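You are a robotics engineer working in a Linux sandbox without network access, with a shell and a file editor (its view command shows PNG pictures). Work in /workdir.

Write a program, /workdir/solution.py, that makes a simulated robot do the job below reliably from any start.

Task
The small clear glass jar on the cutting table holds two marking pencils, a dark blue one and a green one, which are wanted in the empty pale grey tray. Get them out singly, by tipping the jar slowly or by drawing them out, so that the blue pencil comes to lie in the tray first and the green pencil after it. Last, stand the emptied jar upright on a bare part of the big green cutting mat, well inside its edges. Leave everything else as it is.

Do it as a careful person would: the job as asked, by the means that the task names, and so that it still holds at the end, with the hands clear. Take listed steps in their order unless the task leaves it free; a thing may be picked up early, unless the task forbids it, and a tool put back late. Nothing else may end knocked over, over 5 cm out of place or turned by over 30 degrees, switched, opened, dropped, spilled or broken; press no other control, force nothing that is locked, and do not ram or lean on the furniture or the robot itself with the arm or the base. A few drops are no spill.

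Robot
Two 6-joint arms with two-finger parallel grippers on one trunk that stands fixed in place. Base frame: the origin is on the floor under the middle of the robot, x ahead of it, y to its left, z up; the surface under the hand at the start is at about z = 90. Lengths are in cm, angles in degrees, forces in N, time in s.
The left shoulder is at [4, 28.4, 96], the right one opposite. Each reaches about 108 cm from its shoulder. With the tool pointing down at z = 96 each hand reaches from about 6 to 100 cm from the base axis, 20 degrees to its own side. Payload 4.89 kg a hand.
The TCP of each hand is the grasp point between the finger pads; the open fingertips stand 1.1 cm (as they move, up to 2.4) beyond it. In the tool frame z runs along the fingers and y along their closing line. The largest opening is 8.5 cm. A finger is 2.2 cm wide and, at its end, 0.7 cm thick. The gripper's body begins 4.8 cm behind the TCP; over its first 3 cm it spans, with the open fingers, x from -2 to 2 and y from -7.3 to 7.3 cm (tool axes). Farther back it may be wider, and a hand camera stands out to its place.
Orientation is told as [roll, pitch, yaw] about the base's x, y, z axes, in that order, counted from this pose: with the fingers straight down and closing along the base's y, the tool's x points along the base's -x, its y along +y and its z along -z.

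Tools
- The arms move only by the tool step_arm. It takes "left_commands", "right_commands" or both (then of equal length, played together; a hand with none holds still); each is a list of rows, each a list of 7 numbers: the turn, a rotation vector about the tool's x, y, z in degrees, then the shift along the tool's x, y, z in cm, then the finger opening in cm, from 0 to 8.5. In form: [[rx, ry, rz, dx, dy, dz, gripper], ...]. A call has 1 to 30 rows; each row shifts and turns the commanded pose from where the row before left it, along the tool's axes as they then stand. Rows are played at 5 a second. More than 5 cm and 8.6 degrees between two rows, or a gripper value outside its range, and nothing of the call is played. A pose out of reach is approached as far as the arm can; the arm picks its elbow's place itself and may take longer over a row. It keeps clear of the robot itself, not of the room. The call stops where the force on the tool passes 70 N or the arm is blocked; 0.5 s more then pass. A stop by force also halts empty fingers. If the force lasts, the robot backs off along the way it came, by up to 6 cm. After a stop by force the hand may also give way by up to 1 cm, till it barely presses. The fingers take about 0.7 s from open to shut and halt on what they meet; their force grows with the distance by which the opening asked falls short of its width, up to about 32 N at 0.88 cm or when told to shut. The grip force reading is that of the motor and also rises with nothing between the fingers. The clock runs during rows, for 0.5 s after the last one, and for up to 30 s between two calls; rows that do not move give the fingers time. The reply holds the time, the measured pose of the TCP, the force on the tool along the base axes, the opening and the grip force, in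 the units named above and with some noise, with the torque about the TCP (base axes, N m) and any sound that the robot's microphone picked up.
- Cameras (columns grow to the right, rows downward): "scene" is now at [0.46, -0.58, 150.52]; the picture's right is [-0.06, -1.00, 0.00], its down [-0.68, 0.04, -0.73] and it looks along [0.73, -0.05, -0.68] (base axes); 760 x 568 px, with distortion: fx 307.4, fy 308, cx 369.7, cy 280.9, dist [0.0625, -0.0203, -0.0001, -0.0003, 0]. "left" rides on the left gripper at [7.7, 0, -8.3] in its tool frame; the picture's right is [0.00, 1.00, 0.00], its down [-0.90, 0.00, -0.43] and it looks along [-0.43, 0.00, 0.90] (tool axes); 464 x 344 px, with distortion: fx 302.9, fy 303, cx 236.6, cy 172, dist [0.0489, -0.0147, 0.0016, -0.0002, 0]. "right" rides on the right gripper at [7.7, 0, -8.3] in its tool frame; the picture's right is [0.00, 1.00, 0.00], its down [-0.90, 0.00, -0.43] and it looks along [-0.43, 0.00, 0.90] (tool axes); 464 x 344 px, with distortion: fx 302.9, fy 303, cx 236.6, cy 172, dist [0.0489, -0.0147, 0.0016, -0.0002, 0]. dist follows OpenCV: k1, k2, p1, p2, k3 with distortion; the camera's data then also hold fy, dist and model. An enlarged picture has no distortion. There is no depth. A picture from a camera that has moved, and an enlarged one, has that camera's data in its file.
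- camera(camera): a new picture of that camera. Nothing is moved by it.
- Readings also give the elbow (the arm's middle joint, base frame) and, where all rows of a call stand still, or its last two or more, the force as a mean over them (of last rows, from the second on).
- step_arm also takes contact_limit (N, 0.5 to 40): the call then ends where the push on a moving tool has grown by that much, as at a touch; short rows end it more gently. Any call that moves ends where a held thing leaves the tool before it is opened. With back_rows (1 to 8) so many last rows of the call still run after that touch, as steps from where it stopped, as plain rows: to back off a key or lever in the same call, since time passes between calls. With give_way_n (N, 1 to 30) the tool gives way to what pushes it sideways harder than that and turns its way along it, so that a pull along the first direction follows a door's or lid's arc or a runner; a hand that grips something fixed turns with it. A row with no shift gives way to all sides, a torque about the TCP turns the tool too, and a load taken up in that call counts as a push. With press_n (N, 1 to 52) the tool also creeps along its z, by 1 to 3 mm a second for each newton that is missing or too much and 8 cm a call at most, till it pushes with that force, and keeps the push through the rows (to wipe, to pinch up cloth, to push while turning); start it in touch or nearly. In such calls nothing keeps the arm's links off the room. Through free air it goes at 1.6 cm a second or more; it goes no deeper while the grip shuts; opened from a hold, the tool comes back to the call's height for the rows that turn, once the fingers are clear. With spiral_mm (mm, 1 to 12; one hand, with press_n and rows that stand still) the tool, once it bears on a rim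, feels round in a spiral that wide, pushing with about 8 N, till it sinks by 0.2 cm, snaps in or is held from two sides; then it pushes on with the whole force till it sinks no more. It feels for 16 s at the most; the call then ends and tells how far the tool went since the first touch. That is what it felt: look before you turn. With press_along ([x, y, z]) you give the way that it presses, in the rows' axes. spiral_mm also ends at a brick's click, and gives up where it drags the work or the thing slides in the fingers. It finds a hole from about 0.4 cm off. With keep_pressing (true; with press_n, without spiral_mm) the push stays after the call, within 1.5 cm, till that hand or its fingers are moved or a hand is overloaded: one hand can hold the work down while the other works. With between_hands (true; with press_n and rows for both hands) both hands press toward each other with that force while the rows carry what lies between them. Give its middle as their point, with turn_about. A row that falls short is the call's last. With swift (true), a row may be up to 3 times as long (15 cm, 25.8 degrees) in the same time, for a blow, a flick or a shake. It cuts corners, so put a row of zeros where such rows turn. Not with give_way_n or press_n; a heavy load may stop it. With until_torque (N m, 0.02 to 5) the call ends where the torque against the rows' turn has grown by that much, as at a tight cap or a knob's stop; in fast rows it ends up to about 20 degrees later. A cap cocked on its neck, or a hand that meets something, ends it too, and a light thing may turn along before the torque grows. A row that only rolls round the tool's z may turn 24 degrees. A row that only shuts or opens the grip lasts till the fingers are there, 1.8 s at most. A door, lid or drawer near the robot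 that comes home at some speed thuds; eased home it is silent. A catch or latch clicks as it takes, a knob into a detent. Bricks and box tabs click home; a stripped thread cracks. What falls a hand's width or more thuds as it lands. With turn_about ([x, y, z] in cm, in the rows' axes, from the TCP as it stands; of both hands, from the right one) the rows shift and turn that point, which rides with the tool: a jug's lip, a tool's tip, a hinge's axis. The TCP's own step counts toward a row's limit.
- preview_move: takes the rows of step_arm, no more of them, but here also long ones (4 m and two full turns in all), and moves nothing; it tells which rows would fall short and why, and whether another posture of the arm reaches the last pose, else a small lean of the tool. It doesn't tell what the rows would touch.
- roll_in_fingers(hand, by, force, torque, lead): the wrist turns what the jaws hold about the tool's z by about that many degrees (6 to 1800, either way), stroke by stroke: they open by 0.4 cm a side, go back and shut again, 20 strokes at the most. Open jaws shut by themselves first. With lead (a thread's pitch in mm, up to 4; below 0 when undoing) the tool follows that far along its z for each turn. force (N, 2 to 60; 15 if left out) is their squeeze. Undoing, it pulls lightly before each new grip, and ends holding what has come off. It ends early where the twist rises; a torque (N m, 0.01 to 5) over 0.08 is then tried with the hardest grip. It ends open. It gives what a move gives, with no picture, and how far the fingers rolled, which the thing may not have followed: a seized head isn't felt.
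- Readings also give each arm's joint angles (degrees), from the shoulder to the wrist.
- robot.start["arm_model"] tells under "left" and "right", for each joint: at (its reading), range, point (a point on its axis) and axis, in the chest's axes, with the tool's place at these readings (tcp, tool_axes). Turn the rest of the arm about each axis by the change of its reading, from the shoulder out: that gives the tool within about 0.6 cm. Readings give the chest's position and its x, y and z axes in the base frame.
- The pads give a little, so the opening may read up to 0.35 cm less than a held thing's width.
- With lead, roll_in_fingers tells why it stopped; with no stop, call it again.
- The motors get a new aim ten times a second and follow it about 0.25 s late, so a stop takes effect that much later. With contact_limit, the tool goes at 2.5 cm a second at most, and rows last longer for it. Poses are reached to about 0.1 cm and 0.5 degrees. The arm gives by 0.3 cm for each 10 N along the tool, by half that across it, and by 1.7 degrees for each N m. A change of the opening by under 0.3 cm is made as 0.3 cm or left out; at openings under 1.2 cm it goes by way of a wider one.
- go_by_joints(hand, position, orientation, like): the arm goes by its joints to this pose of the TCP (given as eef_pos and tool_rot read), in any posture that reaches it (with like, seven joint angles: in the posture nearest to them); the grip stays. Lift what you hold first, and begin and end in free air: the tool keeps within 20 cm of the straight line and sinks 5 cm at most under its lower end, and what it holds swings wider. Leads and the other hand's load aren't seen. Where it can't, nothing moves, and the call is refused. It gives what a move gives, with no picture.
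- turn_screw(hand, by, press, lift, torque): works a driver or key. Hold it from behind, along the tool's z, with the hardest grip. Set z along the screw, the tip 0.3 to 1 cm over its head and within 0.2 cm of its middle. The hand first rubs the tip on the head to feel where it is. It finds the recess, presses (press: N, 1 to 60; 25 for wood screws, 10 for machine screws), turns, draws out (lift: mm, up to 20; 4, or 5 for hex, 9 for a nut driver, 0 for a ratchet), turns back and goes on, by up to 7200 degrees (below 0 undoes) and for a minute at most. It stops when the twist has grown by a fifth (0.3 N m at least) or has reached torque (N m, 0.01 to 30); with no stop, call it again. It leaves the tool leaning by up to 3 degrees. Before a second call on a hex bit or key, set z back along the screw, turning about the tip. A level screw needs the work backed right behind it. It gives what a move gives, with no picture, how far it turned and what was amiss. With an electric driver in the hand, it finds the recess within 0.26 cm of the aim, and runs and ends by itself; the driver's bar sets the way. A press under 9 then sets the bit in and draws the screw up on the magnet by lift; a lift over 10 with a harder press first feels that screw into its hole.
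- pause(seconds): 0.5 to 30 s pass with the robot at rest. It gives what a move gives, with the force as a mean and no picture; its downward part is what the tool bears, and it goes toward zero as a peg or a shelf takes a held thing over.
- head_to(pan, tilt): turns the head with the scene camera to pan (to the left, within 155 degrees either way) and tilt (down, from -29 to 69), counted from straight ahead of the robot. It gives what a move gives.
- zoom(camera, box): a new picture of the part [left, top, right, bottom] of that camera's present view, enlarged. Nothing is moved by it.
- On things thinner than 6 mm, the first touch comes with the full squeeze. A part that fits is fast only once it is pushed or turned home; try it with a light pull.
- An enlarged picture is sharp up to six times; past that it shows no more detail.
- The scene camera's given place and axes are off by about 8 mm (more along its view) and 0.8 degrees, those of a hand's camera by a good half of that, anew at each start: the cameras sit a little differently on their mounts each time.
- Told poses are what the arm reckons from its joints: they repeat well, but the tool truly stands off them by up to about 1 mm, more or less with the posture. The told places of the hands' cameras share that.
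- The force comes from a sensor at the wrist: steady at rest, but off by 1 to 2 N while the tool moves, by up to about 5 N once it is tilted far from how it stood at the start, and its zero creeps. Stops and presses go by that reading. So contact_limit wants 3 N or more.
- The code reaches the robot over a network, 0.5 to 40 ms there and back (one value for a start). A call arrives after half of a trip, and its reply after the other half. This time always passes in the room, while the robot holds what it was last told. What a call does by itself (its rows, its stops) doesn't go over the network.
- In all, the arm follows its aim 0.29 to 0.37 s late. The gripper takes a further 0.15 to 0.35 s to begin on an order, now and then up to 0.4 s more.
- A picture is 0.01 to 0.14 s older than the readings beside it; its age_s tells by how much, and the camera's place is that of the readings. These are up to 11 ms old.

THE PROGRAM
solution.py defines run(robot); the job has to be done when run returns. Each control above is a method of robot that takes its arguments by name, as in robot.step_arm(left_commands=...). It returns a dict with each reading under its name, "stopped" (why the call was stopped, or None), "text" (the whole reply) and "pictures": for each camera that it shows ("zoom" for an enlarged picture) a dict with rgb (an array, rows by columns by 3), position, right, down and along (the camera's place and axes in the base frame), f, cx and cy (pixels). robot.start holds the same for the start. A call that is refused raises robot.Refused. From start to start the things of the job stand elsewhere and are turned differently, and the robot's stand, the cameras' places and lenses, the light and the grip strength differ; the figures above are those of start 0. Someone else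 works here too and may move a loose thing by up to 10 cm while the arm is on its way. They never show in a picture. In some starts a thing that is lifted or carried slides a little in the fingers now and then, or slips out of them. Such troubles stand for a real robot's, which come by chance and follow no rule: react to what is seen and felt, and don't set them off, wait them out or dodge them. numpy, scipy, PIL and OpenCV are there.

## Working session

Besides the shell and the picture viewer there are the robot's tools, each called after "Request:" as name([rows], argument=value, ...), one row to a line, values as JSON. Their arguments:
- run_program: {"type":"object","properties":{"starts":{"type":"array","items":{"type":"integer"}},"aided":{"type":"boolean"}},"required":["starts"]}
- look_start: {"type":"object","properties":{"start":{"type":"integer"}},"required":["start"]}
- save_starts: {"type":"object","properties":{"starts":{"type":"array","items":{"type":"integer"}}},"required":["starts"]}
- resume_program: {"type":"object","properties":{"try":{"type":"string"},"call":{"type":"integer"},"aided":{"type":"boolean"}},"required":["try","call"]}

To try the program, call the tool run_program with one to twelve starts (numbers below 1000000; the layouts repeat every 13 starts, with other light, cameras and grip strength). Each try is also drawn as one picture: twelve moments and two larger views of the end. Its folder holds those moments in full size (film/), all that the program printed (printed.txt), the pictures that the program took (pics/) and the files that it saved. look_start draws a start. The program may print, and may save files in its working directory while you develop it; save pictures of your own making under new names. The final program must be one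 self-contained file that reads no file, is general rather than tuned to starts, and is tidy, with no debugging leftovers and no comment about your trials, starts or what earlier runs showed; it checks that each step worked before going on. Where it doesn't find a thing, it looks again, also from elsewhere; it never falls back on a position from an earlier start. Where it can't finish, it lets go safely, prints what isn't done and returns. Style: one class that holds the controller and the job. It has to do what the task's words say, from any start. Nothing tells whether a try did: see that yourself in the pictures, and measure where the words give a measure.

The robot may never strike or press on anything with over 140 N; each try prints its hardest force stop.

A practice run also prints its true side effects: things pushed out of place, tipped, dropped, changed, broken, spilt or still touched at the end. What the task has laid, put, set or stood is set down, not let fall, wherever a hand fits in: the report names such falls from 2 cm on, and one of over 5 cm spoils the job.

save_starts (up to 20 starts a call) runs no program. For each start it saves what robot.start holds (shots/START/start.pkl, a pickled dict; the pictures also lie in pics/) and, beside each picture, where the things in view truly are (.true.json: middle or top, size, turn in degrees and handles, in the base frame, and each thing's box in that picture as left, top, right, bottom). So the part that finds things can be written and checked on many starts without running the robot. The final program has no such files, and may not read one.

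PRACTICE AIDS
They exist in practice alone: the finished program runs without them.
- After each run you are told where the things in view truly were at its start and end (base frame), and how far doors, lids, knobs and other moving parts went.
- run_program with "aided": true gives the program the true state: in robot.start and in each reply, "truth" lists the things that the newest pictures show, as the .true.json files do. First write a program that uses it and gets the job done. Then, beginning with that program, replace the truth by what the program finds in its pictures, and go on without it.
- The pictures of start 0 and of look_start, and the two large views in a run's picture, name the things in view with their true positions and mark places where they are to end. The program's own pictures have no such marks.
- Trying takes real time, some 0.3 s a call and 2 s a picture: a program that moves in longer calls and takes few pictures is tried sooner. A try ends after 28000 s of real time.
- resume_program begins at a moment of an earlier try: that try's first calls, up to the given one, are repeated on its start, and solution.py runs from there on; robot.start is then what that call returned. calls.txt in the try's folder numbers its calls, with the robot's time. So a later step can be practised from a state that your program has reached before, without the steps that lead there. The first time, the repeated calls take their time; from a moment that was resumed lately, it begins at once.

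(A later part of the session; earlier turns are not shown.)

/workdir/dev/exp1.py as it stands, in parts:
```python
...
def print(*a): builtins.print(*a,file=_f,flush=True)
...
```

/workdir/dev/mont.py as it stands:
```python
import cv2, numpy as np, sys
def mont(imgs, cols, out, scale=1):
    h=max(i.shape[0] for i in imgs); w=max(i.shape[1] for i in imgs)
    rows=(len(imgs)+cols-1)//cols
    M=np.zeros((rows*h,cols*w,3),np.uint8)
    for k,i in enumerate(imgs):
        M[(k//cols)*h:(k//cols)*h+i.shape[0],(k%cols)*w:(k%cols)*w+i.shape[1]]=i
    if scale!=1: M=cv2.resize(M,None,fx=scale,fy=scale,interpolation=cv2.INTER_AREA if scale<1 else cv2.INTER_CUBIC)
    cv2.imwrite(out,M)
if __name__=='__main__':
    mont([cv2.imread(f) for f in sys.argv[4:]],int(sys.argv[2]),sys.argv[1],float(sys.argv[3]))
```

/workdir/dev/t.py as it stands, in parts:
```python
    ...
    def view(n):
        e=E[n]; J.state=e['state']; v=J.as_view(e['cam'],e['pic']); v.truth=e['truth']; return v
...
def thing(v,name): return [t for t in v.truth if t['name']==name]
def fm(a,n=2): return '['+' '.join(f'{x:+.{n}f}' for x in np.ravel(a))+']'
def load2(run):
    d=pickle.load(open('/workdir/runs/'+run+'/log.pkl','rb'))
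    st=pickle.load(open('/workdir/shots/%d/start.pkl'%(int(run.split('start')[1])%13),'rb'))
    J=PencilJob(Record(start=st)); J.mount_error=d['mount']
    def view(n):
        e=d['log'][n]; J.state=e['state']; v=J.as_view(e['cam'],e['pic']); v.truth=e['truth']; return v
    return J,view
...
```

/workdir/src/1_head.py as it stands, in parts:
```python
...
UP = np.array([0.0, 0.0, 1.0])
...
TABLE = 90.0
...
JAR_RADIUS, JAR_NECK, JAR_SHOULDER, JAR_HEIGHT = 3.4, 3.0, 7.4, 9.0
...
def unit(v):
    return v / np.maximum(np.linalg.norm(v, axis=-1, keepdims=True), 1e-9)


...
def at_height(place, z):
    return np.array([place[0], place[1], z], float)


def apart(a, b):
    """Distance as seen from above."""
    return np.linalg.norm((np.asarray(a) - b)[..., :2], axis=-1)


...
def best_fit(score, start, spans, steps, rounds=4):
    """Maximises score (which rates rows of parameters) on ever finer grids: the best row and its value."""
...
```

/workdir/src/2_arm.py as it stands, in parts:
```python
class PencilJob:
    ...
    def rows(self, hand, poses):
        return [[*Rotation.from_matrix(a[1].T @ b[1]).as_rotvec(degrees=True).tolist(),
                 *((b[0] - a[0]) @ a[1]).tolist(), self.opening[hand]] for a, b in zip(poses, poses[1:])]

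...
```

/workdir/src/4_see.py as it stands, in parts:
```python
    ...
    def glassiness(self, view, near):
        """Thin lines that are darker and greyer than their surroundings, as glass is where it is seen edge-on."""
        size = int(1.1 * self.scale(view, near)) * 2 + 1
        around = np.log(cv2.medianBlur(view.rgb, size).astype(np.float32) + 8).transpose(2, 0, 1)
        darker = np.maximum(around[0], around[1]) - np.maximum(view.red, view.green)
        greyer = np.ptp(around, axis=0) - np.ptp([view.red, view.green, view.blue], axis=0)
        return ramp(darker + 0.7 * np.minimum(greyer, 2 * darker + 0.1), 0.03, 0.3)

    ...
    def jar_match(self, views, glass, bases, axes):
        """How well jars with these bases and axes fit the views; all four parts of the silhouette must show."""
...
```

```bash
cd /workdir; cat src/4_see.py
```

```text
    # ---------------------------------------------------------------- pictures

    def as_view(self, camera, picture):
        """A picture without distortion, with its camera's corrected place and the part that shows the room."""
        rgb, f = picture["rgb"], picture["f"]
        clear = np.ones(rgb.shape[:2], np.uint8)
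        if "dist" in picture:
            lens = np.array([[f, 0, picture["cx"]], [0, picture["fy"], picture["cy"]], [0, 0, 1]])
            ideal = np.array([[f, 0, picture["cx"]], [0, f, picture["cy"]], [0, 0, 1]])
            maps = cv2.initUndistortRectifyMap(lens, np.array(picture["dist"]), None, ideal,
                                               rgb.shape[1::-1], cv2.CV_32FC1)
            rgb = cv2.remap(rgb, *maps, cv2.INTER_LINEAR, borderMode=cv2.BORDER_REPLICATE)
            clear = cv2.remap(clear, *maps, cv2.INTER_NEAREST)
        axes = np.array([picture["right"], picture["down"], picture["along"]])
        red, green, blue = np.log(cv2.GaussianBlur(rgb.astype(np.float32), (0, 0), 0.8) + 8).transpose(2, 0, 1)
        view = Record(rgb=rgb, red=red, green=green, blue=blue, clear=clear, f=f, axes=axes,
                      centre=np.array([picture["cx"], picture["cy"]]),
                      place=picture["position"] + self.mount_error.get(camera, np.zeros(3)) @ axes)
        if camera in SIDES:
            place, tool = self.pose(camera)
            for box in self.hand_boxes(self.width(camera))[:5]:
                for mirror in ([1, 1, 1], [1, -1, 1]):
                    self.paint(view, clear, (lattice(*box.T).reshape(-1, 3) * mirror) @ tool.T + place, 0)
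        return view

    def look(self, hand):
        return self.as_view(hand, self.robot.camera(camera=hand)["pictures"][hand])

    def look_from_head(self, place, reach):
        """An enlarged picture from the head of all within reach of a place."""
        picture = self.robot.start["pictures"]["scene"]
        sight = place - picture["position"]
        self.state = self.robot.head_to(pan=float(heading(sight)),
                                        tilt=min(69.0, float(heading([apart(sight, 0), -sight[2]]))))
        middle = np.array(picture["rgb"].shape[1::-1]) / 2
        half = middle * min(1, picture["f"] * reach / np.linalg.norm(sight) / middle[1])
        box = np.r_[middle - half, middle + half].astype(int).tolist()
        return self.as_view("scene", self.robot.zoom(camera="scene", box=box)["pictures"]["zoom"])

    def look_around(self, hand, place, distance=33.0, tilt=10.0):
        """Views of a place from up to three sides, with the open hand."""
        self.rise(hand)
        self.jaws(hand, OPEN)
        eye = distance * CAMERA_VIEW + CAMERA_ON_TOOL
        tools = [facing(yaw, tilt) for yaw in range(0, 360, 10)]
        lookouts, views = [(at_height(place, TABLE + 4) - tool @ eye, tool) for tool in tools], []
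        while len(views) < 3:
            if not self.travel(hand, [[pose] for pose in sorted(lookouts, key=lambda pose: self.effort(hand, pose))]):
                break
            views.append(self.look(hand))
            lookouts = [pose for pose in lookouts if abs(pose[1][:, 1] @ self.pose(hand)[1][:, 1]) < 0.7]
        return views

    def calibrate(self, hand):
        """Finds how a hand's camera sits on its mount, from views in which the table is behind the pads."""
        for place in ([68, -3], [60, -12], [74, 6]):
            views = self.look_around(hand, place)
            if len(views) > 1:
                shift, match = self.fit_mount(hand, views)
                if match > 0.5:
                    self.mount_error[hand] = shift
                    return
        raise RuntimeError(f"the {hand} camera doesn't show its fingers")

    @staticmethod
    def project(view, points):
        local = (points - view.place) @ view.axes.T
        return view.centre + view.f * local[..., :2] / np.maximum(local[..., 2:], 0.1)

    @staticmethod
    def scale(view, point):
        """Pixels per cm at a point."""
        return view.f / max((point - view.place) @ view.axes[2], 5.0)

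    def paint(self, view, image, points, value):
        """Fills the part of an image that the hull of these points covers."""
        cv2.fillConvexPoly(image, cv2.convexHull(self.project(view, points).astype(np.int32)), value)

    def read(self, view, image, points):
        """An image's values where these points show in it; NaN where they are out of sight."""
        pixels = np.moveaxis(self.project(view, points), -1, 0)[::-1]
        return ndimage.map_coordinates(np.where(view.clear > 0, image, np.nan), pixels, order=1, cval=np.nan)

    @staticmethod
    def mean_seen(values, least=0.5):
        """The mean along the last axis of what is in sight; it sinks where less than a share least is."""
        return np.nansum(values, axis=-1) / np.maximum((~np.isnan(values)).sum(axis=-1), least * values.shape[-1])

    def fit_mount(self, hand, views):
        """A hand camera's shift on its mount, from the dark outline of the open pads: shift and match."""
        view, (place, tool) = views[-1], self.pose(hand)
        light = np.mean([np.maximum(v.red, v.green) for v in views], axis=0)
        edges = np.array([[(-1.2, 0, -1.5), (-1.2, 0, 0.4)], [(-0.7, 0, 0.95), (0.5, 0, 0.95)],
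                          [(1.0, 0.15, 0.95), (1.0, 0.55, 0.95)], [(1.0, 0.7, 0.65), (1.0, 0.7, 0.15)]])
        edges += [0, self.width(hand) / 2, 0]
        edges = np.concatenate([edges, edges[:, ::-1] * [1, -1, 1]])
        points = np.linspace(edges[:, 0], edges[:, 1], 10, axis=1) @ tool.T + place

        def contrast(shifts, gap):
            pixels = self.project(view, points - (shifts @ view.axes)[:, None, None])
            outward = gap * unit(pixels[..., -1:, :] - pixels[..., :1, :])[..., ::-1] * [1, -1]
            outside, inside = (ndimage.map_coordinates(light, np.moveaxis(p, -1, 0)[::-1], order=1, mode="nearest")
                               for p in (pixels + outward, pixels - outward))
            return np.tanh(outside - inside).mean(axis=(1, 2))

        rough, match = best_fit(lambda s: contrast(s, 4), np.zeros(3), [1.5, 1.5, 2.4], [0.12, 0.12, 0.3], 2)
        return best_fit(lambda s: contrast(s, 1.2), rough, [0.2, 0.2, 0.4], [0.04, 0.04, 0.08], 3)[0], match

    # ---------------------------------------------------------------- the tray in pictures

    @staticmethod
    def greyness(view):
        return (ramp(view.blue - view.red, -0.75, -0.45) * ramp(view.blue - view.red, 0.45, 0.25)
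                * ramp(np.abs(view.green - view.red), 0.3, 0.2) * ramp(view.green, 3.4, 3.8))

    @staticmethod
    def tray_outline(rows, inset, viewpoint=None):
        """Points round the rim for rows (x, y, yaw); from a viewpoint, walls that face it count from their foot."""
        long, short = np.linspace(-15.5, 15.5, 14), np.linspace(-6.5, 6.5, 9)
        half = TRAY_HALF - inset
        local = np.array([(u, side * half[1], 0, side) for side in (-1, 1) for u in long]
                         + [(side * half[0], v, side, 0) for side in (-1, 1) for v in short])
        axes = np.stack([level(rows[:, 2]), level(rows[:, 2] + 90)], axis=1)
        points = (rows * [1, 1, 0] + [0, 0, TABLE + TRAY_HEIGHT])[:, None] + local[:, :2] @ axes
        if viewpoint is not None:
            points[..., 2] -= TRAY_HEIGHT * (((viewpoint - points) * (local[:, 2:] @ axes)).sum(axis=-1) > 0)
        return points

    def fit_tray(self, views, near, span):
        """The tray within span of a place: a grey box whose pale rim stands out. None if it isn't there."""
        greys = [self.greyness(view) for view in views]

        def grey_box(rows):
            total = 0
            for view, grey in zip(views, greys):
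                inside = np.concatenate([self.tray_outline(rows, 1.2), self.tray_outline(rows, 4.5)[:, ::2]], axis=1)
                total += self.mean_seen(self.read(view, grey, inside) - 0.5)
                total -= self.mean_seen(self.read(view, grey, self.tray_outline(rows, -1.2, view.place)) - 0.5)
            return total / len(views)

        def edges(rows):
            total = 0
            for view, grey in zip(views, greys):
                rim, beside = (self.read(view, view.blue, self.tray_outline(rows, inset)) for inset in (0.17, -0.3))
                within, beyond = (self.read(view, grey, self.tray_outline(rows, inset, view.place))
                                  for inset in (0.45, -0.45))
                total += np.nan_to_num((within - beyond) * (1 + 0.5 * np.tanh(2 * (rim - beside)))).mean(axis=-1)
            return total / len(views)

        rough, fill = best_fit(grey_box, [near[0], near[1], 0], [span, span, 90], [1.5, 1.5, 7.5], 2)
        frame = np.array([level(rough[2]), level(rough[2] + 90), UP])
        change, match = best_fit(lambda rows: edges(rough + rows @ frame), np.zeros(3), [8, 2.4, 6], [0.4, 0.3, 1.5], 3)
        x, y, yaw = rough + change @ frame
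        if fill < 0.5 or match < 0.35:
            return None
        return Record(centre=np.array([x, y, TABLE + TRAY_WALL]), yaw=yaw, fill=fill, match=match)

    # ---------------------------------------------------------------- the jar in pictures

    def glassiness(self, view, near):
        """Thin lines that are darker and greyer than their surroundings, as glass is where it is seen edge-on."""
        size = int(1.1 * self.scale(view, near)) * 2 + 1
        around = np.log(cv2.medianBlur(view.rgb, size).astype(np.float32) + 8).transpose(2, 0, 1)
        darker = np.maximum(around[0], around[1]) - np.maximum(view.red, view.green)
        greyer = np.ptp(around, axis=0) - np.ptp([view.red, view.green, view.blue], axis=0)
        return ramp(darker + 0.7 * np.minimum(greyer, 2 * darker + 0.1), 0.03, 0.3)

    @staticmethod
    def jar_outline(bases, axes, inset, viewpoint):
        """Points on the silhouettes of jars, that far inside them: ten each at the front, back, left and right."""
        offset = viewpoint - bases
        height = (offset * axes).sum(axis=1, keepdims=True)
        aside = offset - height * axes + 1e-6
        limit = np.arccos(np.minimum(JAR_RADIUS / np.linalg.norm(aside, axis=1, keepdims=True), 1))
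        arc, flank = np.linspace(-54, 54, 10), np.r_[np.linspace(66, 114, 5), np.full(5, 90)]
        ring = np.radians(np.r_[arc, 180 - arc, flank, -flank])
        wall = np.r_[np.zeros(20), np.tile(np.r_[np.zeros(5), np.linspace(1.2, JAR_SHOULDER - 0.8, 5)], 2)]
        at_top = (np.cos(ring) < np.cos(limit)) == (height > JAR_HEIGHT / 2)
        angles = np.where(wall > 0, np.sign(ring) * limit, ring)[..., None]
        heights = np.where(wall > 0, wall, np.where(at_top, JAR_SHOULDER, 0.6))[..., None]
        outward = np.cos(angles) * unit(aside)[:, None] + np.sin(angles) * np.cross(axes, unit(aside))[:, None]
        points = bases[:, None] + heights * axes[:, None] + JAR_RADIUS * outward
        sight = unit(points - viewpoint)
        return points - inset * unit(outward - (outward * sight).sum(axis=-1, keepdims=True) * sight)

    @staticmethod
    def jar_flanks(bases, axes, inset, viewpoint):
        """Points along the two sides of jars, from the base to the narrower neck; a lying jar shows little else."""
        offset = viewpoint - bases
        aside = offset - (offset * axes).sum(axis=1, keepdims=True) * axes + 1e-6
        cosine = np.minimum(JAR_RADIUS / np.linalg.norm(aside, axis=1, keepdims=True), 1)
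        toward, across = cosine * unit(aside), np.sqrt(1 - cosine ** 2) * np.cross(axes, unit(aside))
        heights = np.linspace(0.6, JAR_HEIGHT - 0.2, 20)[:, None]
        radii = np.interp(heights, [JAR_SHOULDER - 0.2, JAR_SHOULDER + 0.5], [JAR_RADIUS, JAR_NECK]) - inset
        spine = bases[:, None] + heights * axes[:, None]
        return np.concatenate([spine + radii * (toward + side * across)[:, None] for side in (1, -1)], axis=1)

    def jar_match(self, views, glass, bases, axes):
        """How well jars with these bases and axes fit the views; all four parts of the silhouette must show."""
        outline, total = self.jar_outline if axes[0, 2] > 0.7 else self.jar_flanks, 0
        for view, lines in zip(views, glass):
            outside, edge, band = (self.read(view, lines, outline(bases, axes, inset, view.place))
                                   for inset in (-0.3, 0.1, 0.25))
            parts = self.mean_seen(np.clip(2.5 * ((edge + band) / 2 - outside), -1, 1).reshape(-1, 4, 10))
            total += np.sqrt(np.maximum(parts, 0)).mean(axis=1)
        return (total / len(views)) ** 2

    def fit_jar(self, views, near, span, axis=UP):
        """The jar with this axis (or nearly, if several views tell so) within span of a place; None if there is none."""
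        glass = [self.glassiness(view, at_height(near, TABLE + 4)) for view in views]

        def resting(rows):
            """Bases and axes for rows of the middle's x and y, a rise over the table and two leans from the axis."""
            axes = unit(np.c_[rows[:, 3:], np.ones(len(rows))]) @ swing(UP, axis).T
            heights = TABLE + JAR_HEIGHT / 2 * np.abs(axes[:, 2]) + JAR_RADIUS * apart(axes, 0)
            return rows[:, :3] + heights[:, None] * UP - axes * JAR_HEIGHT / 2, axes

        def score(rows):
            return self.jar_match(views, glass, *resting(rows)) - 0.4 * apart(rows[:, 3:], 0)

        x, y = near[:2] + axis[:2] * JAR_HEIGHT / 2
        row, match = best_fit(score, [x, y, 0, 0, 0], [span, span, 0, 0, 0], [0.25, 0.25, 0, 0, 0], 3)
        if len(views) > 1:
            row, match = best_fit(score, row, [0.5, 0.5, 0.3, 0.24, 0.24], [0.25, 0.25, 0.3, 0.08, 0.08], 3)
        (base,), (direction,) = resting(row[None])
        return Record(base=base, axis=direction, match=match) if match > 0.2 else None

    def fit_fallen_jar(self, views, near):
        """The jar lying on its side near a place; None if it isn't there."""
        fits = [self.fit_jar(views, near, 10, level(yaw)) for yaw in range(0, 360, 10)]
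        return max((jar for jar in fits if jar and jar.match > 0.42), key=lambda jar: jar.match, default=None)

    # ---------------------------------------------------------------- the pencils in pictures

    def pencil_paint(self, view, colour, near):
        """How much each pixel looks like part of a narrow thing in a pencil's colour."""
        warmth = view.red - view.green
        if colour == "blue":
            tint = view.blue - np.maximum(view.red, view.green)
            allowed = ramp(view.blue - view.green + 0.3 * (4.4 - view.green), -0.25, -0.05) * ramp(warmth, 0.6, 0.45)
            allowed *= ramp(view.blue, 3.2, 3.5)
        else:
            tint = 2 * view.green - view.red - view.blue
            allowed = ramp(view.blue - view.green, -0.35, -0.5) * ramp(warmth, -0.6, -0.45)
        narrow = cv2.morphologyEx(tint, cv2.MORPH_TOPHAT, np.ones((int(2.4 * self.scale(view, near)),) * 2))
        return ramp(narrow, 0.08, 0.35) * allowed

    def pencil_match(self, views, paints, middles, axes, least=0.8):
        """How well painted shafts with these middles and axes fit the views, if a share least is in sight."""
        shafts = middles[:, None] + np.linspace(-0.475, 0.475, 16)[:, None] * PENCIL_SHAFT * axes[:, None]
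        total = 0
        for view, paint in zip(views, paints):
            side = unit(np.cross(axes, middles - view.place))[:, None]
            left, right, off_left, off_right = (self.read(view, paint, shafts + gap * side)
                                                for gap in (-0.3, 0.3, -0.95, 0.95))
            total += self.mean_seen((left + right) / 2 - 0.45 * np.nan_to_num(off_left + off_right), least)
        return total / len(views)

    @staticmethod
    def grounded(points, axes):
        """Middles and axes of the shafts on these lines that have their lower end on the table or in the jar."""
        axes = axes * np.copysign(1, axes[:, 2:])
        slope = axes[:, 2:]
        rise = TABLE + 0.7 + slope * PENCIL_SHAFT / 2 - points[:, 2:]
        slid, dropped = axes * rise / np.maximum(slope, 0.3), UP * (rise - rise.clip(-0.8, 0.1))
        return points + np.where(slope > 0.3, slid, dropped), axes

    def fit_pencils(self, views, colour, near, span):
        """The best lying, leaning and standing fits of a pencil of this colour within span of a place."""
        paints = [self.pencil_paint(view, colour, at_height(near, TABLE + 6)) for view in views]
        across = np.arange(-span, span, 0.4)
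        cells = lattice(near[0] + across, near[1] + across, TABLE + np.arange(0.6, 14, 0.4)).reshape(-1, 3)
        votes = np.sort([np.nan_to_num(self.read(v, paint, cells)) for v, paint in zip(views, paints)], axis=0)
        votes = votes[:-1].mean(axis=0) ** 4 + 1e-12
        ends = cells[self.random.choice(len(cells), (2, 10000), p=votes / votes.sum())]
        middles, axes = self.grounded(ends.mean(axis=0), unit(ends[1] - ends[0] + 1e-6))
        matches, kinds = self.pencil_match(views, paints, middles, axes), np.digitize(axes[:, 2], [0.2, 0.8])

        def refined(middle, axis):
            side = unit(np.cross(axis, views[0].place - middle))
            frame = np.array([axis, side, np.cross(axis, side)])

            def shaft(rows):
                return self.grounded(middle + rows[:, :3] @ frame, unit(axis + rows[:, 3:] @ frame[1:]))

            row, match = best_fit(lambda rows: self.pencil_match(views, paints, *shaft(rows)), np.zeros(5),
                                  [2.4, 0.3, 0.3, 0.06, 0.06], [0.6, 0.3, 0.3, 0.06, 0.06])
            (centre,), (direction,) = shaft(row[None])
            return Record(colour=colour, middle=centre, axis=direction, steep=direction[2] > 0.6, match=match)

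        best = {np.where(kinds == kind, matches, -1).argmax() for kind in range(3)}
        return [refined(middles[i], axes[i]) for i in best if matches[i] > 0.3]

    def pencil_offset(self, hand, pencil):
        """How far along the closing line a near hand sees a pencil off its supposed place; NaN if unseen."""
        view, shifts = self.look(hand), np.arange(-1.2, 1.21, 0.04)
        middles = pencil.middle + shifts[:, None] * self.pose(hand)[1][:, 1]
        matches = self.pencil_match([view], [self.pencil_paint(view, pencil.colour, pencil.middle)],
                                    middles, np.broadcast_to(pencil.axis, middles.shape), 0.4)
        return shifts[matches > 0.8 * matches.max()].mean() if matches.max() > 0.3 else np.nan

    # ---------------------------------------------------------------- maps of the table

    def greenness(self, view):
        """For each cell of the table, how deep a green it shows, without the mat's printed lines."""
        return ndimage.median_filter(np.nan_to_num(self.read(view, view.green - view.red, GRID)), 5)

    def mat_cells(self, view):
        """The cells within the outline of the largest green area."""
        green = cv2.morphologyEx((self.greenness(view) > 0.35).astype(np.uint8), cv2.MORPH_CLOSE, disc(3 / CELL))
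        outlines = cv2.findContours(green, cv2.RETR_EXTERNAL, cv2.CHAIN_APPROX_SIMPLE)[0]
        mat = np.zeros_like(green)
        if outlines:
            cv2.fillConvexPoly(mat, cv2.convexHull(max(outlines, key=cv2.contourArea)), 1)
        return mat > 0

    def align(self, view, views):
        """Shifts the head's view so that it shows the mat where the more exact hand views do."""
        cells = GRID[::2, ::2][ndimage.binary_dilation(self.mat_cells(view)[::2, ::2], iterations=5)]
        target = np.fmax.reduce([self.read(v, ramp(v.green - v.red, 0, 0.3), cells) for v in views])
        green = ramp(view.green - view.red, 0, 0.3)

        def agreement(shifts):
            seen = self.read(view, green, cells + (shifts @ np.eye(2, 3))[:, None])
            return self.mean_seen(0.5 - np.abs(seen - target), 0.01)

        view.place = view.place - best_fit(agreement, [0, 0], [4, 4], [1, 1], 3)[0] @ np.eye(2, 3)

    def room_on_mat(self, view):
        """For each cell, how far bare mat reaches round it; the edges count as nearer than they are.

        Clear plastic on the mat shows as a paler green, and so does the jar, which is left out."""
        mat, green = self.mat_cells(view), self.greenness(view)
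        glass = np.zeros(view.clear.shape)
        self.paint(view, glass, self.jar_outline(self.jar.base[None], UP[None], -1.5, view.place)[0], 1)
        pale = np.where(self.read(view, glass, GRID) > 0.5, 0.15, 0.82 * np.median(green[green > 0.35]))
        return CELL * np.minimum(ndimage.distance_transform_edt(mat & (green > pale)),
                                 0.6 * ndimage.distance_transform_edt(mat))

    def flat_ground(self, views):
        """For each view, the cells where it shows bare wood or mat, or a pattern on which all the views agree."""
        red, green, blue = np.stack([[self.read(v, plane, GRID) for plane in (v.red, v.green, v.blue)]
                                     for v in views], axis=1)
        warm, yellow, seen = red - green, green - blue, ~np.isnan(green)
        wood, mat = (warm > 0.15) & (warm < 0.65) & (yellow > 0.4), (warm < -0.3) & (yellow > 0.25)
        differ = sum(np.fmax.reduce(tint) - np.fmin.reduce(tint) for tint in (warm, yellow)) > 0.5
        doubtful = ndimage.binary_opening(differ, np.ones((4, 4))) | (seen.sum(axis=0) < 3)
        flat = ~ndimage.binary_dilation(doubtful, disc(3 / CELL))
        return (wood | mat) & (green > 3.9) | flat & seen

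    def heights(self, views):
        """For each cell, the least height at which some view shows flat ground behind it."""
        heights, taken = np.zeros(GRID.shape[:2]), apart(GRID, self.jar.base) > JAR_RADIUS + 1
        grounds = [ndimage.binary_erosion(ground) for ground in self.flat_ground(views)]
        for height in np.arange(0.5, 14, 0.5):
            heights[taken] = height
            for view, ground in zip(views, grounds):
                stretch = (view.place[2] - MAT_TOP) / (view.place[2] - MAT_TOP - height)
                behind = view.place + (GRID[taken] - view.place) * stretch
                taken[taken] = ~ground[cell_of(behind)]
        return ndimage.median_filter(heights, 3)
```

```bash
cd /workdir; cat src/6_job.py
```

```text
    # ---------------------------------------------------------------- finding things

    def note_tray(self, tray):
        """Notes where the tray is now; a pencil that lies in it has gone along."""
        for pencil in filter(self.lies_in_tray, self.pencils.values()):
            turn = spin(UP, wrapped(tray.yaw - self.tray.yaw, 180))
            pencil.middle, pencil.axis = tray.centre + turn @ (pencil.middle - self.tray.centre), turn @ pencil.axis
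        self.tray = tray

    def find_tray(self):
        for place in PATCHES:
            tray = self.fit_tray([self.look_from_head(place, 42)], place, 32)
            if tray:
                return self.note_tray(tray)
        raise RuntimeError("the tray isn't to be seen")

    def find_jar(self, hand):
        """Looks for the jar where it was last, then wherever the head sees its like. Returns the close views."""
        def places():
            if self.jar:
                yield self.jar.base
            for patch in PATCHES:
                self.park(hand)
                jar = self.fit_jar([self.look_from_head(patch, 28)], patch, 26)
                if jar:
                    yield jar.base

        for place in places():
            views = self.look_around(hand, place)
            jar = len(views) > 1 and self.fit_jar(views, place, 12)
            if jar:
                self.jar = jar
                return views
        raise RuntimeError("the jar isn't to be seen")

    def see_pencil(self, views, colour, place):
        """The pencil of this colour that the views show near a place, if any; a jar round it is noted.

        A fit has to be the better, the less likely its place is: in the jar or the tray, lying, or propped up."""
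        rated = []
        for pencil in self.fit_pencils(views, colour, place, 16):
            jar = pencil.steep and self.fit_jar(views, pencil.middle - pencil.axis * PENCIL_SHAFT / 2, JAR_RADIUS)
            needed = 0.55 if jar or self.lies_in_tray(pencil) else 0.73 if pencil.axis[2] < 0.2 else 0.78
            rated.append((pencil.match - needed, pencil, jar))
        lead, pencil, jar = max(rated, key=lambda rating: rating[0], default=(0, None, None))
        if lead <= 0:
            return None
        self.jar = jar or self.jar
        return pencil

    def find_pencil(self, hand, colour, last):
        """Looks for a pencil at its last place, in the jar and the tray, and then round about.

        The tray and the other pencil are noted as well where they are near it."""
        around = [last + distance * level(yaw) for distance in (20, 40) for yaw in range(0, 360, 1200 // distance)]
        looked = []
        for place in [last, self.jar.base, self.tray.centre, *around]:
            if any(apart(place, other) < 6 for other in looked):
                continue
            looked.append(place)
            views = self.look_around(hand, place)
            if len(views) < 2:
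                continue
            if apart(place, self.tray.centre) < 15:
                self.note_tray(self.fit_tray(views, self.tray.centre, 12) or self.tray)
            pencil = self.see_pencil(views, colour, place)
            if pencil:
                other = self.see_pencil(views, "green" if colour == "blue" else "blue", pencil.middle)
                for seen in (pencil, other):
                    if seen and apart(seen.middle, pencil.middle) < 10:
                        self.pencils[seen.colour] = seen
                return pencil
        raise RuntimeError(f"the {colour} pencil isn't to be seen")

    def find_mat(self):
        """A view of the whole mat from the head."""
        for place in PATCHES:
            mat = self.mat_cells(self.look_from_head(place, 50))
            if mat.sum() * CELL ** 2 > 1000:
                return self.look_from_head(GRID[mat].mean(axis=0), 32)
        raise RuntimeError("the mat isn't to be seen")

    # ---------------------------------------------------------------- what is in the way, as balls

    @staticmethod
    def as_balls(points, radius):
        points = points.reshape(-1, 3)
        return np.c_[points, np.full(len(points), radius)]

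    def pencil_balls(self, pencil):
        return self.as_balls(pencil.middle + np.arange(-6.4, 7.5, 0.4)[:, None] * pencil.axis, PENCIL_RADIUS)

    def jar_balls(self):
        ring = level(np.arange(0, 360, 10))
        walls = [(JAR_RADIUS - 0.3) * ring + height * UP for height in (2, 4.5, JAR_SHOULDER, JAR_HEIGHT - 0.3)]
        return self.as_balls(self.jar.base + np.array(walls), 0.3)

    def tray_balls(self):
        corners = np.array([(1, 1), (-1, 1), (-1, -1), (1, -1), (1, 1)]) * (TRAY_HALF - TRAY_WALL)
        rim = np.linspace(corners[:-1], corners[1:], 40) @ level(self.tray.yaw + np.array([0, 90]))
        tops = [at_height(self.tray.centre, TABLE + height) for height in (2, 4, TRAY_HEIGHT - 0.2)]
        return self.as_balls(np.array([rim + top for top in tops]), 0.2)

    def other_pencil_balls(self, colour):
        return [self.pencil_balls(pencil) for pencil in self.pencils.values() if pencil.colour != colour]

    # ---------------------------------------------------------------- the pencils

    def lies_in_tray(self, pencil):
        ends = pencil.middle + np.outer([-0.5, 0.5], PENCIL_SHAFT * pencil.axis) - self.tray.centre
        within = np.abs(ends @ level(self.tray.yaw + np.array([0, 90])).T) < TRAY_HALF
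        return within.all() and ends[:, 2].max() < 3.2

    def pencil_plans(self, hand, pencil):
        """Ways to take a pencil, the clearest first: one in the jar from the side by its top, a lying one from above."""
        if pencil.steep:
            tools = [swing(UP, pencil.axis) @ facing(yaw, 57) for yaw in range(0, 360, 6)]
            depth, spots, draw = 1.4, (5.05, 5.5), 12 * pencil.axis
        else:
            yaw, slope = heading(pencil.axis), np.degrees(np.arcsin(pencil.axis[2]))
            tools = [facing(yaw, slope), facing(yaw + 180, -slope)]
            depth, spots, draw = 1.7, (0, -2, 2, -4, 4), 8 * UP
        balls = np.concatenate([self.jar_balls(), self.tray_balls(), *self.other_pencil_balls(pencil.colour)])

        def cost(grip):
            return (0.05 * np.linalg.norm(grip[0] - pencil.middle) + 0.001 * self.effort(hand, grip)
                    - min(self.clearance(grip, AJAR, balls), 0.9))

        for place, tool in sorted(((pencil.middle + spot * pencil.axis - depth * tool[:, 2], tool)
                                   for spot in spots for tool in tools if tool[2, 2] < -0.35), key=cost):
            before = place - 7 * tool[:, 2]
            beside = before + 5 * tool[:, 1] + 4 * UP
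            above, raised = at_height(beside, max(beside[2], SAFE_HEIGHT)), at_height(place + draw, CARRY_HEIGHT)
            yield [(point, tool) for point in (above, beside, before, place, place + draw, raised)]

    def take_pencil(self, hand, pencil):
        """Checks on the way in that the pencil is where it was seen, grips it and draws it clear."""
        plan = self.travel(hand, self.pencil_plans(hand, pencil))
        if not plan:
            return False
        self.jaws(hand, AJAR)
        aside, ahead = [self.pencil_offset(hand, pencil) if self.move(hand, pose, step=2.5) else np.nan
                        for pose in plan[1:3]]
        if not (abs(ahead) < 0.8 and abs(aside - ahead) < 0.4):
            return False
        tool = plan[0][1]
        pencil.middle = pencil.middle + ahead * tool[:, 1]
        before, grip, *out = [(place + ahead * tool[:, 1], tool) for place, _ in plan[2:]]
        if not self.move(hand, before, step=1.5) or self.lower(hand, grip) > 0.9:
            return False
        if self.state["stopped"]:
            self.move(hand, (self.pose(hand)[0] - 0.25 * tool[:, 2], tool), step=0.3)
        return (abs(self.pencil_offset(hand, pencil)) < 0.7 and self.grip(hand, 2 * PENCIL_RADIUS)
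                and self.move(hand, *out, step=2) and self.holds(hand))

    def laying_poses(self, hand, pencil):
        """Poses that hold the gripped pencil level over the tray's floor, off the walls and the other pencil."""
        gripped = self.taken_at[hand]
        middle, axis = (pencil.middle - gripped[0]) @ gripped[1], pencil.axis @ gripped[1]
        fingertip = lattice(*self.hand_boxes(AJAR)[0].T).reshape(-1, 3)
        walls, others = self.tray_balls(), self.other_pencil_balls(pencil.colour)
        rated = []
        for yaw in (self.tray.yaw, self.tray.yaw + 180):
            tool = facing(yaw, -28 if pencil.steep else 0)
            height = self.tray.centre[2] + 0.35 - (fingertip @ tool[2]).min()
            for along, across in lattice(np.arange(-7.0, 3.0), [-1.0, 1.0]).reshape(-1, 2):
                centre = self.tray.centre + along * level(yaw) + across * level(yaw + 90)
                pose = at_height(centre - tool @ middle, height), tool
                shaft = centre + np.linspace(-7, 7, 29)[:, None] * (tool @ axis)
                gaps = [0.7, self.clearance(pose, AJAR, walls) + 0.4]
                for other in others:
                    gaps += [self.clearance(pose, AJAR, other),
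                             np.linalg.norm(shaft[:, None] - other[:, :3], axis=-1).min() - 2 * PENCIL_RADIUS]
                rated.append((0.02 * abs(along + 5.5) + 0.001 * self.effort(hand, pose) - min(gaps), pose))
        return [pose for _, pose in sorted(rated, key=lambda pair: pair[0])]

    def lay_pencil(self, hand, pencil):
        """Sees the tray from high up and again from near by, and if it has stayed put, lays the pencil in it."""
        near = False
        for _ in range(2 * ATTEMPTS):
            height = TABLE + 17 if near else CARRY_HEIGHT
            plan = self.travel(hand, ([(at_height(self.tray.centre + 3.5 * tool[:, 0], height), tool),
                                       (at_height(place, TABLE + 12), tool), (place, tool)]
                                      for place, tool in self.laying_poses(hand, pencil)), step=3)
            if not plan or not self.holds(hand):
                return
            before, tray = self.tray, self.fit_tray([self.look(hand)], self.tray.centre, 12)
            if tray:
                self.note_tray(tray)
            elif not near:
                self.park(hand)
                self.find_tray()
            if near and tray and apart(tray.centre, before.centre) < 0.8 and abs(wrapped(tray.yaw - before.yaw, 180)) < 3:
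                if self.move(hand, plan[1], step=2) and self.lower(hand, plan[2]) < 2:
                    return self.release(hand)
            if not self.holds(hand):
                return
            near = bool(tray) and not near

    def move_pencil(self, hand, colour):
        last = self.jar.base
        for attempts_left in range(ATTEMPTS, -1, -1):
            pencil = self.find_pencil(hand, colour, last)
            if self.lies_in_tray(pencil):
                return
            if attempts_left and self.take_pencil(hand, pencil):
                self.lay_pencil(hand, pencil)
            last = pencil.middle if self.holds(hand) else self.pose(hand)[0]
            self.let_go(hand)
        raise RuntimeError(f"the {colour} pencil didn't get into the tray")

    # ---------------------------------------------------------------- the jar

    def plan_carry(self, spot, heights):
        """The lowest way for the jar to a spot, with one bend at most: the bend's place and the lift it needs."""
        heights[cell_of(self.tray_balls())] = TRAY_HEIGHT + 1
        tops = cv2.dilate(heights, disc((JAR_RADIUS + 1.6) / CELL))
        aside = np.cross(UP, unit(spot - self.jar.base))

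        def passed(bend):
            return tops[cell_of(np.r_[np.linspace(self.jar.base, bend, 40), np.linspace(bend, spot, 40)])]

        bends = [(self.jar.base + spot) / 2 + offset * aside for offset in (0, -2, 2, -4, 4, -7, 7, -10, 10)]
        bend = min(bends, key=lambda bend: passed(bend).max() + passed(bend).mean())
        return bend, max(passed(bend).max() + 0.4, 4.2)

    def jar_plans(self, spot, course):
        """Ways to take the jar and stand it on a spot; the best are clear of the tray, with the jaws across the course."""
        base, axis, walls = self.jar.base, self.jar.axis, self.tray_balls()
        place, upright = base + JAR_GRIP * axis, swing(axis, UP)
        yaws = sorted(course + np.arange(-180, 180, 15), key=lambda yaw: abs(yaw - course) / 200
                      + abs(wrapped(yaw - course, 180)) / 100
                      - min(self.clearance((place, upright.T @ facing(yaw)), OPEN, walls), 2))
        for yaw in yaws:
            tool, stood = upright.T @ facing(yaw), spot + upright @ (place - base)
            before = place - 7 * tool[:, 2]
            yield [(at_height(before, SAFE_HEIGHT), tool), (before, tool), (place, tool),
                   (stood + 8 * UP, upright @ tool), (stood, upright @ tool)]

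    def take_jar(self, hand, grip):
        """Comes down on the jar, seeing twice that it is right between the jaws, and grips it."""
        place, tool = grip
        for distance, tolerance in ((7, 1.0), (4.5, 0.6)):
            if not self.move(hand, (place - distance * tool[:, 2], tool), step=2.5):
                return False
            jar = self.fit_jar([self.look(hand)], self.jar.base, 1.5, self.jar.axis)
            if not jar or apart(jar.base, self.jar.base) > tolerance:
                return False
            place, self.jar = place + jar.base - self.jar.base, jar
        return self.lower(hand, (place, tool)) < 0.6 and self.grip(hand, 2 * JAR_RADIUS - 0.2)

    def stand_jar(self, hand, goal, bend, lift):
        """Carries the held jar low over the table to a pose, and lowers it till the mat bears it."""
        (place, tool), (stood, upright) = self.taken_at[hand], goal
        height = stood[2] + lift
        way = [(place + lift * UP, tool), (at_height(bend, height), upright), (at_height(stood, height), upright)]
        if self.move(hand, *way, step=1.6) and self.holds(hand) and self.lower(hand, (stood - 0.8 * UP, upright)) < 3:
            self.release(hand)
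        if not self.holds(hand):
            self.jar.base = at_height(self.pose(hand)[0], TABLE)

    def move_jar(self, hand):
        for attempts_left in range(ATTEMPTS, -1, -1):
            views = self.find_jar(hand)
            self.park(hand)
            overview = self.find_mat()
            views += self.look_around(hand, (self.jar.base + GRID[self.mat_cells(overview)].mean(axis=0)) / 2, 44, 28)
            self.align(overview, views)
            room = self.room_on_mat(overview) * (apart(GRID, 0) < 93)
            if room[cell_of(self.jar.base)] > JAR_RADIUS + 1.5 and self.jar.axis[2] > 0.99:
                return
            if room.max() < JAR_RADIUS + 1.5 or not attempts_left:
                break
            spot = GRID.reshape(-1, 3)[room.argmax()]
            bend, lift = self.plan_carry(spot, self.heights(views))
            plan = self.travel(hand, self.jar_plans(spot, heading(bend - self.jar.base)))
            if plan and self.take_jar(hand, plan[2]):
                self.stand_jar(hand, plan[-1], bend, lift)
            self.let_go(hand)
        raise RuntimeError("the jar didn't get onto a bare part of the mat")

    # ---------------------------------------------------------------- the job

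    def run(self):
        left_to_do = ["blue pencil into the tray", "green pencil into the tray", "jar onto the mat"]
        try:
            for hand in SIDES:
                self.park(hand)
            self.find_tray()
            hand, other = ("left", "right") if self.tray.centre[1] > 0 else ("right", "left")
            self.calibrate(hand)
            self.find_jar(hand)
            for colour in ("blue", "green"):
                self.move_pencil(hand, colour)
                left_to_do.pop(0)
            self.park(hand)
            self.calibrate(other)
            self.move_jar(other)
            left_to_do.pop(0)
            self.park(other)
        except (RuntimeError, self.robot.Refused) as reason:
            print(f"Stopped: {reason}. Not done: {', '.join(left_to_do) or 'parking the hands'}.")
            for hand in SIDES:
                self.let_go(hand)


def run(robot):
    PencilJob(robot).run()
```

```bash
cd /workdir/dev; ls; cat ed.py; cat t.py; cat t15.py; cat topple.py; cat hook.py; cat mk.sh; cat sh.sh
```

```text
a.png
b.png
base.py
c.png
col.py
core.py
e20.py
e21.py
e22.py
e23.py
e24.py
e25.py
e26.py
e27.py
e28.py
e29.py
e30.py
ed.py
ev.py
exp1.py
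exp2.py
fing.py
hook.py
kin.py
mk.sh
mont.py
mounts.pkl
mounts2.pkl
sh.sh
show.py
slide.py
t.py
t1.py
t10.py
t11.py
t12.py
t13.py
t14.py
t15.py
t16.py
t17.py
t18.py
t2.py
t3.py
t4.py
t5.py
t6.py
t7.py
t8.py
t9.py
topple.py
v1.py
vis.py
import re
def sub(path,old,new):
    s=open(path).read(); assert s.count(old)==1,(path,old,s.count(old)); open(path,'w').write(s.replace(old,new))
def method(path,name,new):
    s=open(path).read()
    m=re.search(r'(    @staticmethod\n)?    def %s\(.*?(?=\n    (@staticmethod|def |# ---)|\n\ndef run|\Z)'%name,s,re.S); assert m,name
    open(path,'w').write(s[:m.start()]+new.lstrip('\n')+s[m.end():])
H,A,S,B=('/workdir/src/'+n+'.py' for n in ('1_head','2_arm','4_see','6_job'))
import sys,pickle,glob,time,os
import numpy as np,cv2
sys.path.insert(0,'/workdir/dev')
from mont import mont
exec(''.join(open(f).read() for f in sorted(glob.glob('/workdir/src/*.py'))))
RUNS=['runs/004_start0']+[f'runs/005_start{i}' for i in range(1,13)]
def load(run):
    log=pickle.load(open('/workdir/'+run+'/log.pkl','rb')); E={e['name']:e for e in log}
    st=pickle.load(open('/workdir/shots/%s/start.pkl'%run.split('start')[1],'rb'))
    J=PencilJob(Record(start=st))
    def view(n):
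        e=E[n]; J.state=e['state']; v=J.as_view(e['cam'],e['pic']); v.truth=e['truth']; return v
    for h,c in(('left','L'),('right','R')):
        J.mount_error[h],m=J.fit_mount(h,[view(f'cal{c}{k}') for k in range(4)])
    return J,view
def thing(v,name): return [t for t in v.truth if t['name']==name]
def fm(a,n=2): return '['+' '.join(f'{x:+.{n}f}' for x in np.ravel(a))+']'
def load2(run):
    d=pickle.load(open('/workdir/runs/'+run+'/log.pkl','rb'))
    st=pickle.load(open('/workdir/shots/%d/start.pkl'%(int(run.split('start')[1])%13),'rb'))
    J=PencilJob(Record(start=st)); J.mount_error=d['mount']
    def view(n):
        e=d['log'][n]; J.state=e['state']; v=J.as_view(e['cam'],e['pic']); v.truth=e['truth']; return v
    return J,view
def ortho(J,v): return np.dstack([np.nan_to_num(J.read(v,v.rgb[...,c].astype(float),GRID)) for c in (2,1,0)]).astype(np.uint8)
def up(a): return np.ascontiguousarray(a[::-1,::-1][50:220,80:260])
def jet(a,top): return cv2.applyColorMap(np.clip(a*255/top,0,255).astype(np.uint8),cv2.COLORMAP_JET)
import re
def load3(run):
    """mounts refitted from all open-hand pictures; also the groups of pictures of each look_around"""
    J,view=load2(run); d=pickle.load(open('/workdir/runs/'+run+'/log.pkl','rb'))['log']
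    fn='/workdir/runs/'+run+'/mount2.pkl'
    if os.path.exists(fn): J.mount_error=pickle.load(open(fn,'rb'))
    else:
        old=J.mount_error; J.mount_error={}; new={}
        for h in SIDES:
            ids=[i for i,e in enumerate(d) if e['cam']==h and e['state'][h+'_gripper_width']>8 and e['state'][h+'_eef_pos'][2]>110]
            if ids:
                new[h],m=J.fit_mount(h,[view(i) for i in ids]); print(run,h,fm(old[h]),fm(new[h]),'%.2f'%m)
        J.mount_error=new; pickle.dump(new,open(fn,'wb'))
    groups=[];cur=None
    for l in open('/workdir/runs/'+run+'/dbg.txt'):
        m=re.search(r'> look_around \((\w+), \[([^\]]*)\](.*)\)',l)
        if m: cur=Record(hand=m[1],place=np.array(m[2].split(),float),ids=[],far=bool(m[3]))
        elif '< look_around' in l: groups.append(cur); cur=None
        elif cur and l.split()[0]=='pic': cur.ids.append(int(l.split()[1]))
    return J,view,groups
from t import *
exec(''.join(open(f).read() for f in sorted(glob.glob('/workdir/src/*.py'))).replace('if match > 0.2 else None','if match > -1 else None'),sys.modules['t'].__dict__)
res={}
for run in sorted(glob.glob('/workdir/runs/009_start1[12]*')+glob.glob('/workdir/runs/010_*')):
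    run=os.path.basename(run); J,view=load2(run); last=None; axis=UP; n=0
    for l in open('/workdir/runs/'+run+'/dbg.txt'):
        w=l.split()
        if w[0]=='pic': last=int(w[1]); cam=w[2]
        if w[0]=='fit_jar' and cam!='scene' and '3.40)' not in l:
            near=np.array(re.search(r'\[(.*?)\]',l)[1].split(),float)
            vs=[view(last)] if w[1]=='((view),' else [view(last-k) for k in (2,1,0)]
            T=[x for v in vs for x in thing(v,'pencil jar')]
            if not T: continue
            T=T[-1]
            if len(vs)==3:
                r=J.fit_jar(vs,near,12); axis=r.axis; e=apart(r.base+4.5*r.axis,np.array(T['centre']))
                res.setdefault(('three',e<1),[]).append((round(r.match,2),round(e,2),run[-3:],last,round(np.degrees(np.arccos(r.axis[2]))),T['tilt'],round(r.base[2]+4.5*r.axis[2]-T['centre'][2],2)))
                if n==0: n=1; r=J.fit_jar(vs,near+[9,-9,0],6); res.setdefault(('off',False),[]).append((round(r.match,2),0,run[-3:]))
for k,v in sorted(res.items()):
    v=[tuple(float(x) if isinstance(x,np.floating) else x for x in r) for r in v]
    v.sort(reverse=not k[1]); print(k,len(v),v[:6],'err',fm(np.percentile([x[1] for x in v],[50,90,100])))
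    if k==('three',True): print('  leaning',[x[4:6] for x in v if x[4]>1 or x[5]],'dz',fm(np.percentile([x[6] for x in v],[0,10,50,90,100])))

def _resumed(robot,n):
    st=_pk.load(open('/workdir/shots/%d/start.pkl'%(n%13),'rb'))
    R=_Robot(robot); R.start={**st,**{k:v for k,v in robot.start.items() if k!='pictures'}}
    return PencilJob(R)
def run(robot):
    job=_resumed(robot,123); h='right'
    try:
        job.calibrate(h); job.find_tray(); job.find_jar(h)
        mid=job.jar.base+4.5*UP
        def plans():
            for yaw in (-90,-110,-70,-130,-50,-150,0):
                t=facing(yaw,-55); p=mid-0.7*t[:,2]
                yield [(at_height(p-7*t[:,2],112),t),(p-7*t[:,2],t),(p,t),(p+12*UP,t)]
        pl=job.travel(h,plans()); job.move(h,pl[1]); job.lower(h,pl[2]); _p('grip',job.grip(h,6.6)); job.move(h,pl[3])
        for yaw,x,y in ((-60,46,-12),(20,62,-6),(100,77,-19),(170,50,-10)):
            t=facing(yaw,35); p=np.array([x,y,93.4])-0.7*t[:,2]
            pl=job.travel(h,[[(at_height(p,112),t),(p,t)]]); _p('plan',pl is not None)
            if not pl: continue
            job.lower(h,(p-0.5*UP,t)); job.release(h); _p('LAID',yaw,x,y)
            job.park(h); job.look_from_head(PATCHES[0],28)
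            vs=job.look_around(h,[x,y]); T=[t for t in _log[-1]['truth'] if t['name']=='pencil jar'][0]; _p(T)
            p=np.array(T['centre'])-0.7*t[:,2]
            pl=job.travel(h,[[(at_height(p-7*t[:,2],112),t),(p-7*t[:,2],t),(p,t)]])
            job.move(h,pl[1]); job.look(h); job.move(h,(p-4.5*t[:,2],t)); job.look(h); job.lower(h,pl[2]); _p('grip',job.grip(h,6.6))
            job.move(h,(at_height(p,112),t))
    except Exception: _p(_tb.format_exc()); print(_tb.format_exc()[-400:])
    finally: _pk.dump(dict(log=_log,mount=job.mount_error),open('log.pkl','wb'))


# ---- development hook (not part of the final program)
import pickle as _pk, functools as _ft, time as _tm, traceback as _tb
_f=open('dbg.txt','w'); _log=[]; _depth=[0]
def _fm(a):
    if isinstance(a,Record):
        return 'view' if hasattr(a,'rgb') else '{'+' '.join(f'{k}={_fm(v)}' for k,v in vars(a).items())+'}'
    if isinstance(a,np.ndarray):
        if a.shape==(3,3): return 'R(%.0f,%.0f)'%(heading(-a[:,0]),np.degrees(np.arcsin(np.clip(-a[2,0],-1,1))))
        return '['+' '.join('%.2f'%x for x in a.ravel())+']' if a.size<8 else 'arr'
    if isinstance(a,(list,tuple)): return '('+', '.join(_fm(x) for x in a[:4])+')'
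    if isinstance(a,dict): return '{'+', '.join(f'{k}:{_fm(v)}' for k,v in a.items())+'}'
    if isinstance(a,(float,np.floating)): return '%.2f'%a
    return str(a)
def _p(*a): print('  '*_depth[0]+' '.join(map(str,a)),file=_f,flush=True)
def _wrap(name,enter):
    g=getattr(PencilJob,name)
    def w(s,*a,**k):
        if enter: _p('>',name,_fm(a))
        _depth[0]+=enter
        try: r=g(s,*a,**k)
        finally: _depth[0]-=enter
        extra=''
        if name in('move','jaws'): extra='t=%.1f w=%.2f at %s %s'%(s.state['time'],s.width(a[0]),_fm(s.pose(a[0])[0]),s.state['stopped'] or '')
        _p('<' if enter else '',name,'' if enter else _fm(a),'=',_fm(r),extra)
        return r
    setattr(PencilJob,name,w)
for _n in 'move jaws fit_mount fit_tray fit_jar fit_pencils see_pencil pencil_offset plan_carry'.split(): _wrap(_n,0)
for _n in 'look_around take_pencil lay_pencil take_jar stand_jar find_jar find_pencil find_mat lower let_go'.split(): _wrap(_n,1)
class _Robot:
    def __init__(s,r): s.r=r; s.start=r.start; s.Refused=r.Refused; s.truth=None; s.last=None; s.state=r.start
    def __getattr__(s,n):
        def call(**k):
            r=getattr(s.r,n)(**k)
            if n=='preview_move' and 'fall short' in r['text']: _p('PREVIEW',r['text'][:200].replace('\n',' '))
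            if 'left_eef_pos' in r: s.state={k:v for k,v in r.items() if k not in('pictures','truth')}
            for l in r['text'].split('\n'):
                if 'sound' in l.lower() or 'heard' in l.lower(): _p('SOUND',l)
            if n in('camera','zoom'):
                _log.append(dict(name=str(len(_log)),cam=k['camera'],pic=r['pictures']['zoom' if n=='zoom' else k['camera']],truth=r.get('truth'),state=s.state)); _p('pic',len(_log)-1,k['camera'])
            for t in r.get('truth') or []:
                if t['name'] in('marking pencil','pencil jar','tea tray','craft mat'):
                    d=(t['name'],t.get('centre',t.get('top')),t['yaw'],t.get('tilt'))
                    if d not in (s.last or []): _p('      TRUTH',*d); s.last=(s.last or [])[-12:]+[d]
            return r
        return call
def run(robot):
    job=PencilJob(_Robot(robot))
    try: job.run()
    except Exception: _p(_tb.format_exc()); print(_tb.format_exc()[-400:])
    finally: _pk.dump(dict(log=_log,mount=job.mount_error),open('log.pkl','wb'))
    print('t',job.state['time'],'pics',len(_log))
#!/bin/bash
cd /workdir; cat src/*.py > solution.py; [ "$1" = final ] || cat dev/hook.py >> solution.py; python3 -m py_compile solution.py && wc -l solution.py
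#!/bin/bash
# short trace of a run
grep -v "^ *pic\|look_around\|fit_pencils\| jaws (.*8.50\|> lower\|let_go\|craft mat" $1/dbg.txt | grep -v " move .* = True" | sed 's/(view, view, view)/V3/; s/{colour=/{/; s/ axis=\[0.00 0.00 1.00\]//g' | sed -E 's/(pencil_offset|lies_in_tray) \(.*\) =/\1 =/' | cut -c1-${2:-170}
```

```bash
cd /workdir/dev; cat > t19.py <<'EOF'
from t import *
# upright vs leaning refinement: gains
res=[]
for run in sorted(glob.glob('/workdir/runs/009_start1[12]*')+glob.glob('/workdir/runs/010_*')):
    run=os.path.basename(run); J,view=load2(run); last=None
    for l in open('/workdir/runs/'+run+'/dbg.txt'):
        w=l.split()
        if w[0]=='pic': last=int(w[1]); cam=w[2]
        if w[0]=='fit_jar' and cam!='scene' and '3.40)' not in l and w[1]!='((view),':
            near=np.array(re.search(r'\[(.*?)\]',l)[1].split(),float)
            vs=[view(last-k) for k in (2,1,0)]
            T=[x for v in vs for x in thing(v,'pencil jar')]
            if not T: continue
            T=T[-1]; c=np.array(T['centre'])
            glass=[J.glassiness(v,at_height(c,TABLE+4)) for v in vs]
            def resting(rows):
                axes=unit(np.c_[rows[:,3:],np.ones(len(rows))])
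                h=TABLE+JAR_HEIGHT/2*np.abs(axes[:,2])+JAR_RADIUS*apart(axes,0)
                return rows[:,:3]+h[:,None]*UP-axes*JAR_HEIGHT/2,axes
            sc=lambda rows:J.jar_match(vs,glass,*resting(rows))
            r0,m0=best_fit(sc,[c[0],c[1],0,0,0],[2,2,0,0,0],[.25,.25,0,0,0],3)
            r1,m1=best_fit(sc,r0,[.5,.5,.3,0,0],[.25,.25,.3,0,0],3)
            r2,m2=best_fit(sc,r0,[.5,.5,.3,.24,.24],[.25,.25,.3,.08,.08],3)
            res.append((run[-3:],last,T['tilt'],m0,m1,m2,np.degrees(np.arctan(apart(r2[3:],0))),apart(r0,c),apart(r1,c),apart(r2,c),c[2]))
res.sort(key=lambda r:r[4]-r[5])
for r in res[:14]: print(r[:3],fm(r[3:]))
a=np.array([r[3:] for r in res]); print(len(a)); print(np.percentile(a,[0,10,50,90,100],axis=0).round(2))
EOF
export OMP_NUM_THREADS=1 OPENBLAS_NUM_THREADS=1; timeout 560 python3 t19.py
```

```text
Traceback (most recent call last):
  File "/workdir/dev/t19.py", line 24, in <module>
    res.append((run[-3:],last,T['tilt'],m0,m1,m2,np.degrees(np.arctan(apart(r2[3:],0))),apart(r0,c),apart(r1,c),apart(r2,c),c[2]))
                                                                                        ~~~~~^^^^^^
  File "<string>", line 83, in apart
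ValueError: operands could not be broadcast together with shapes (5,) (3,) 
```

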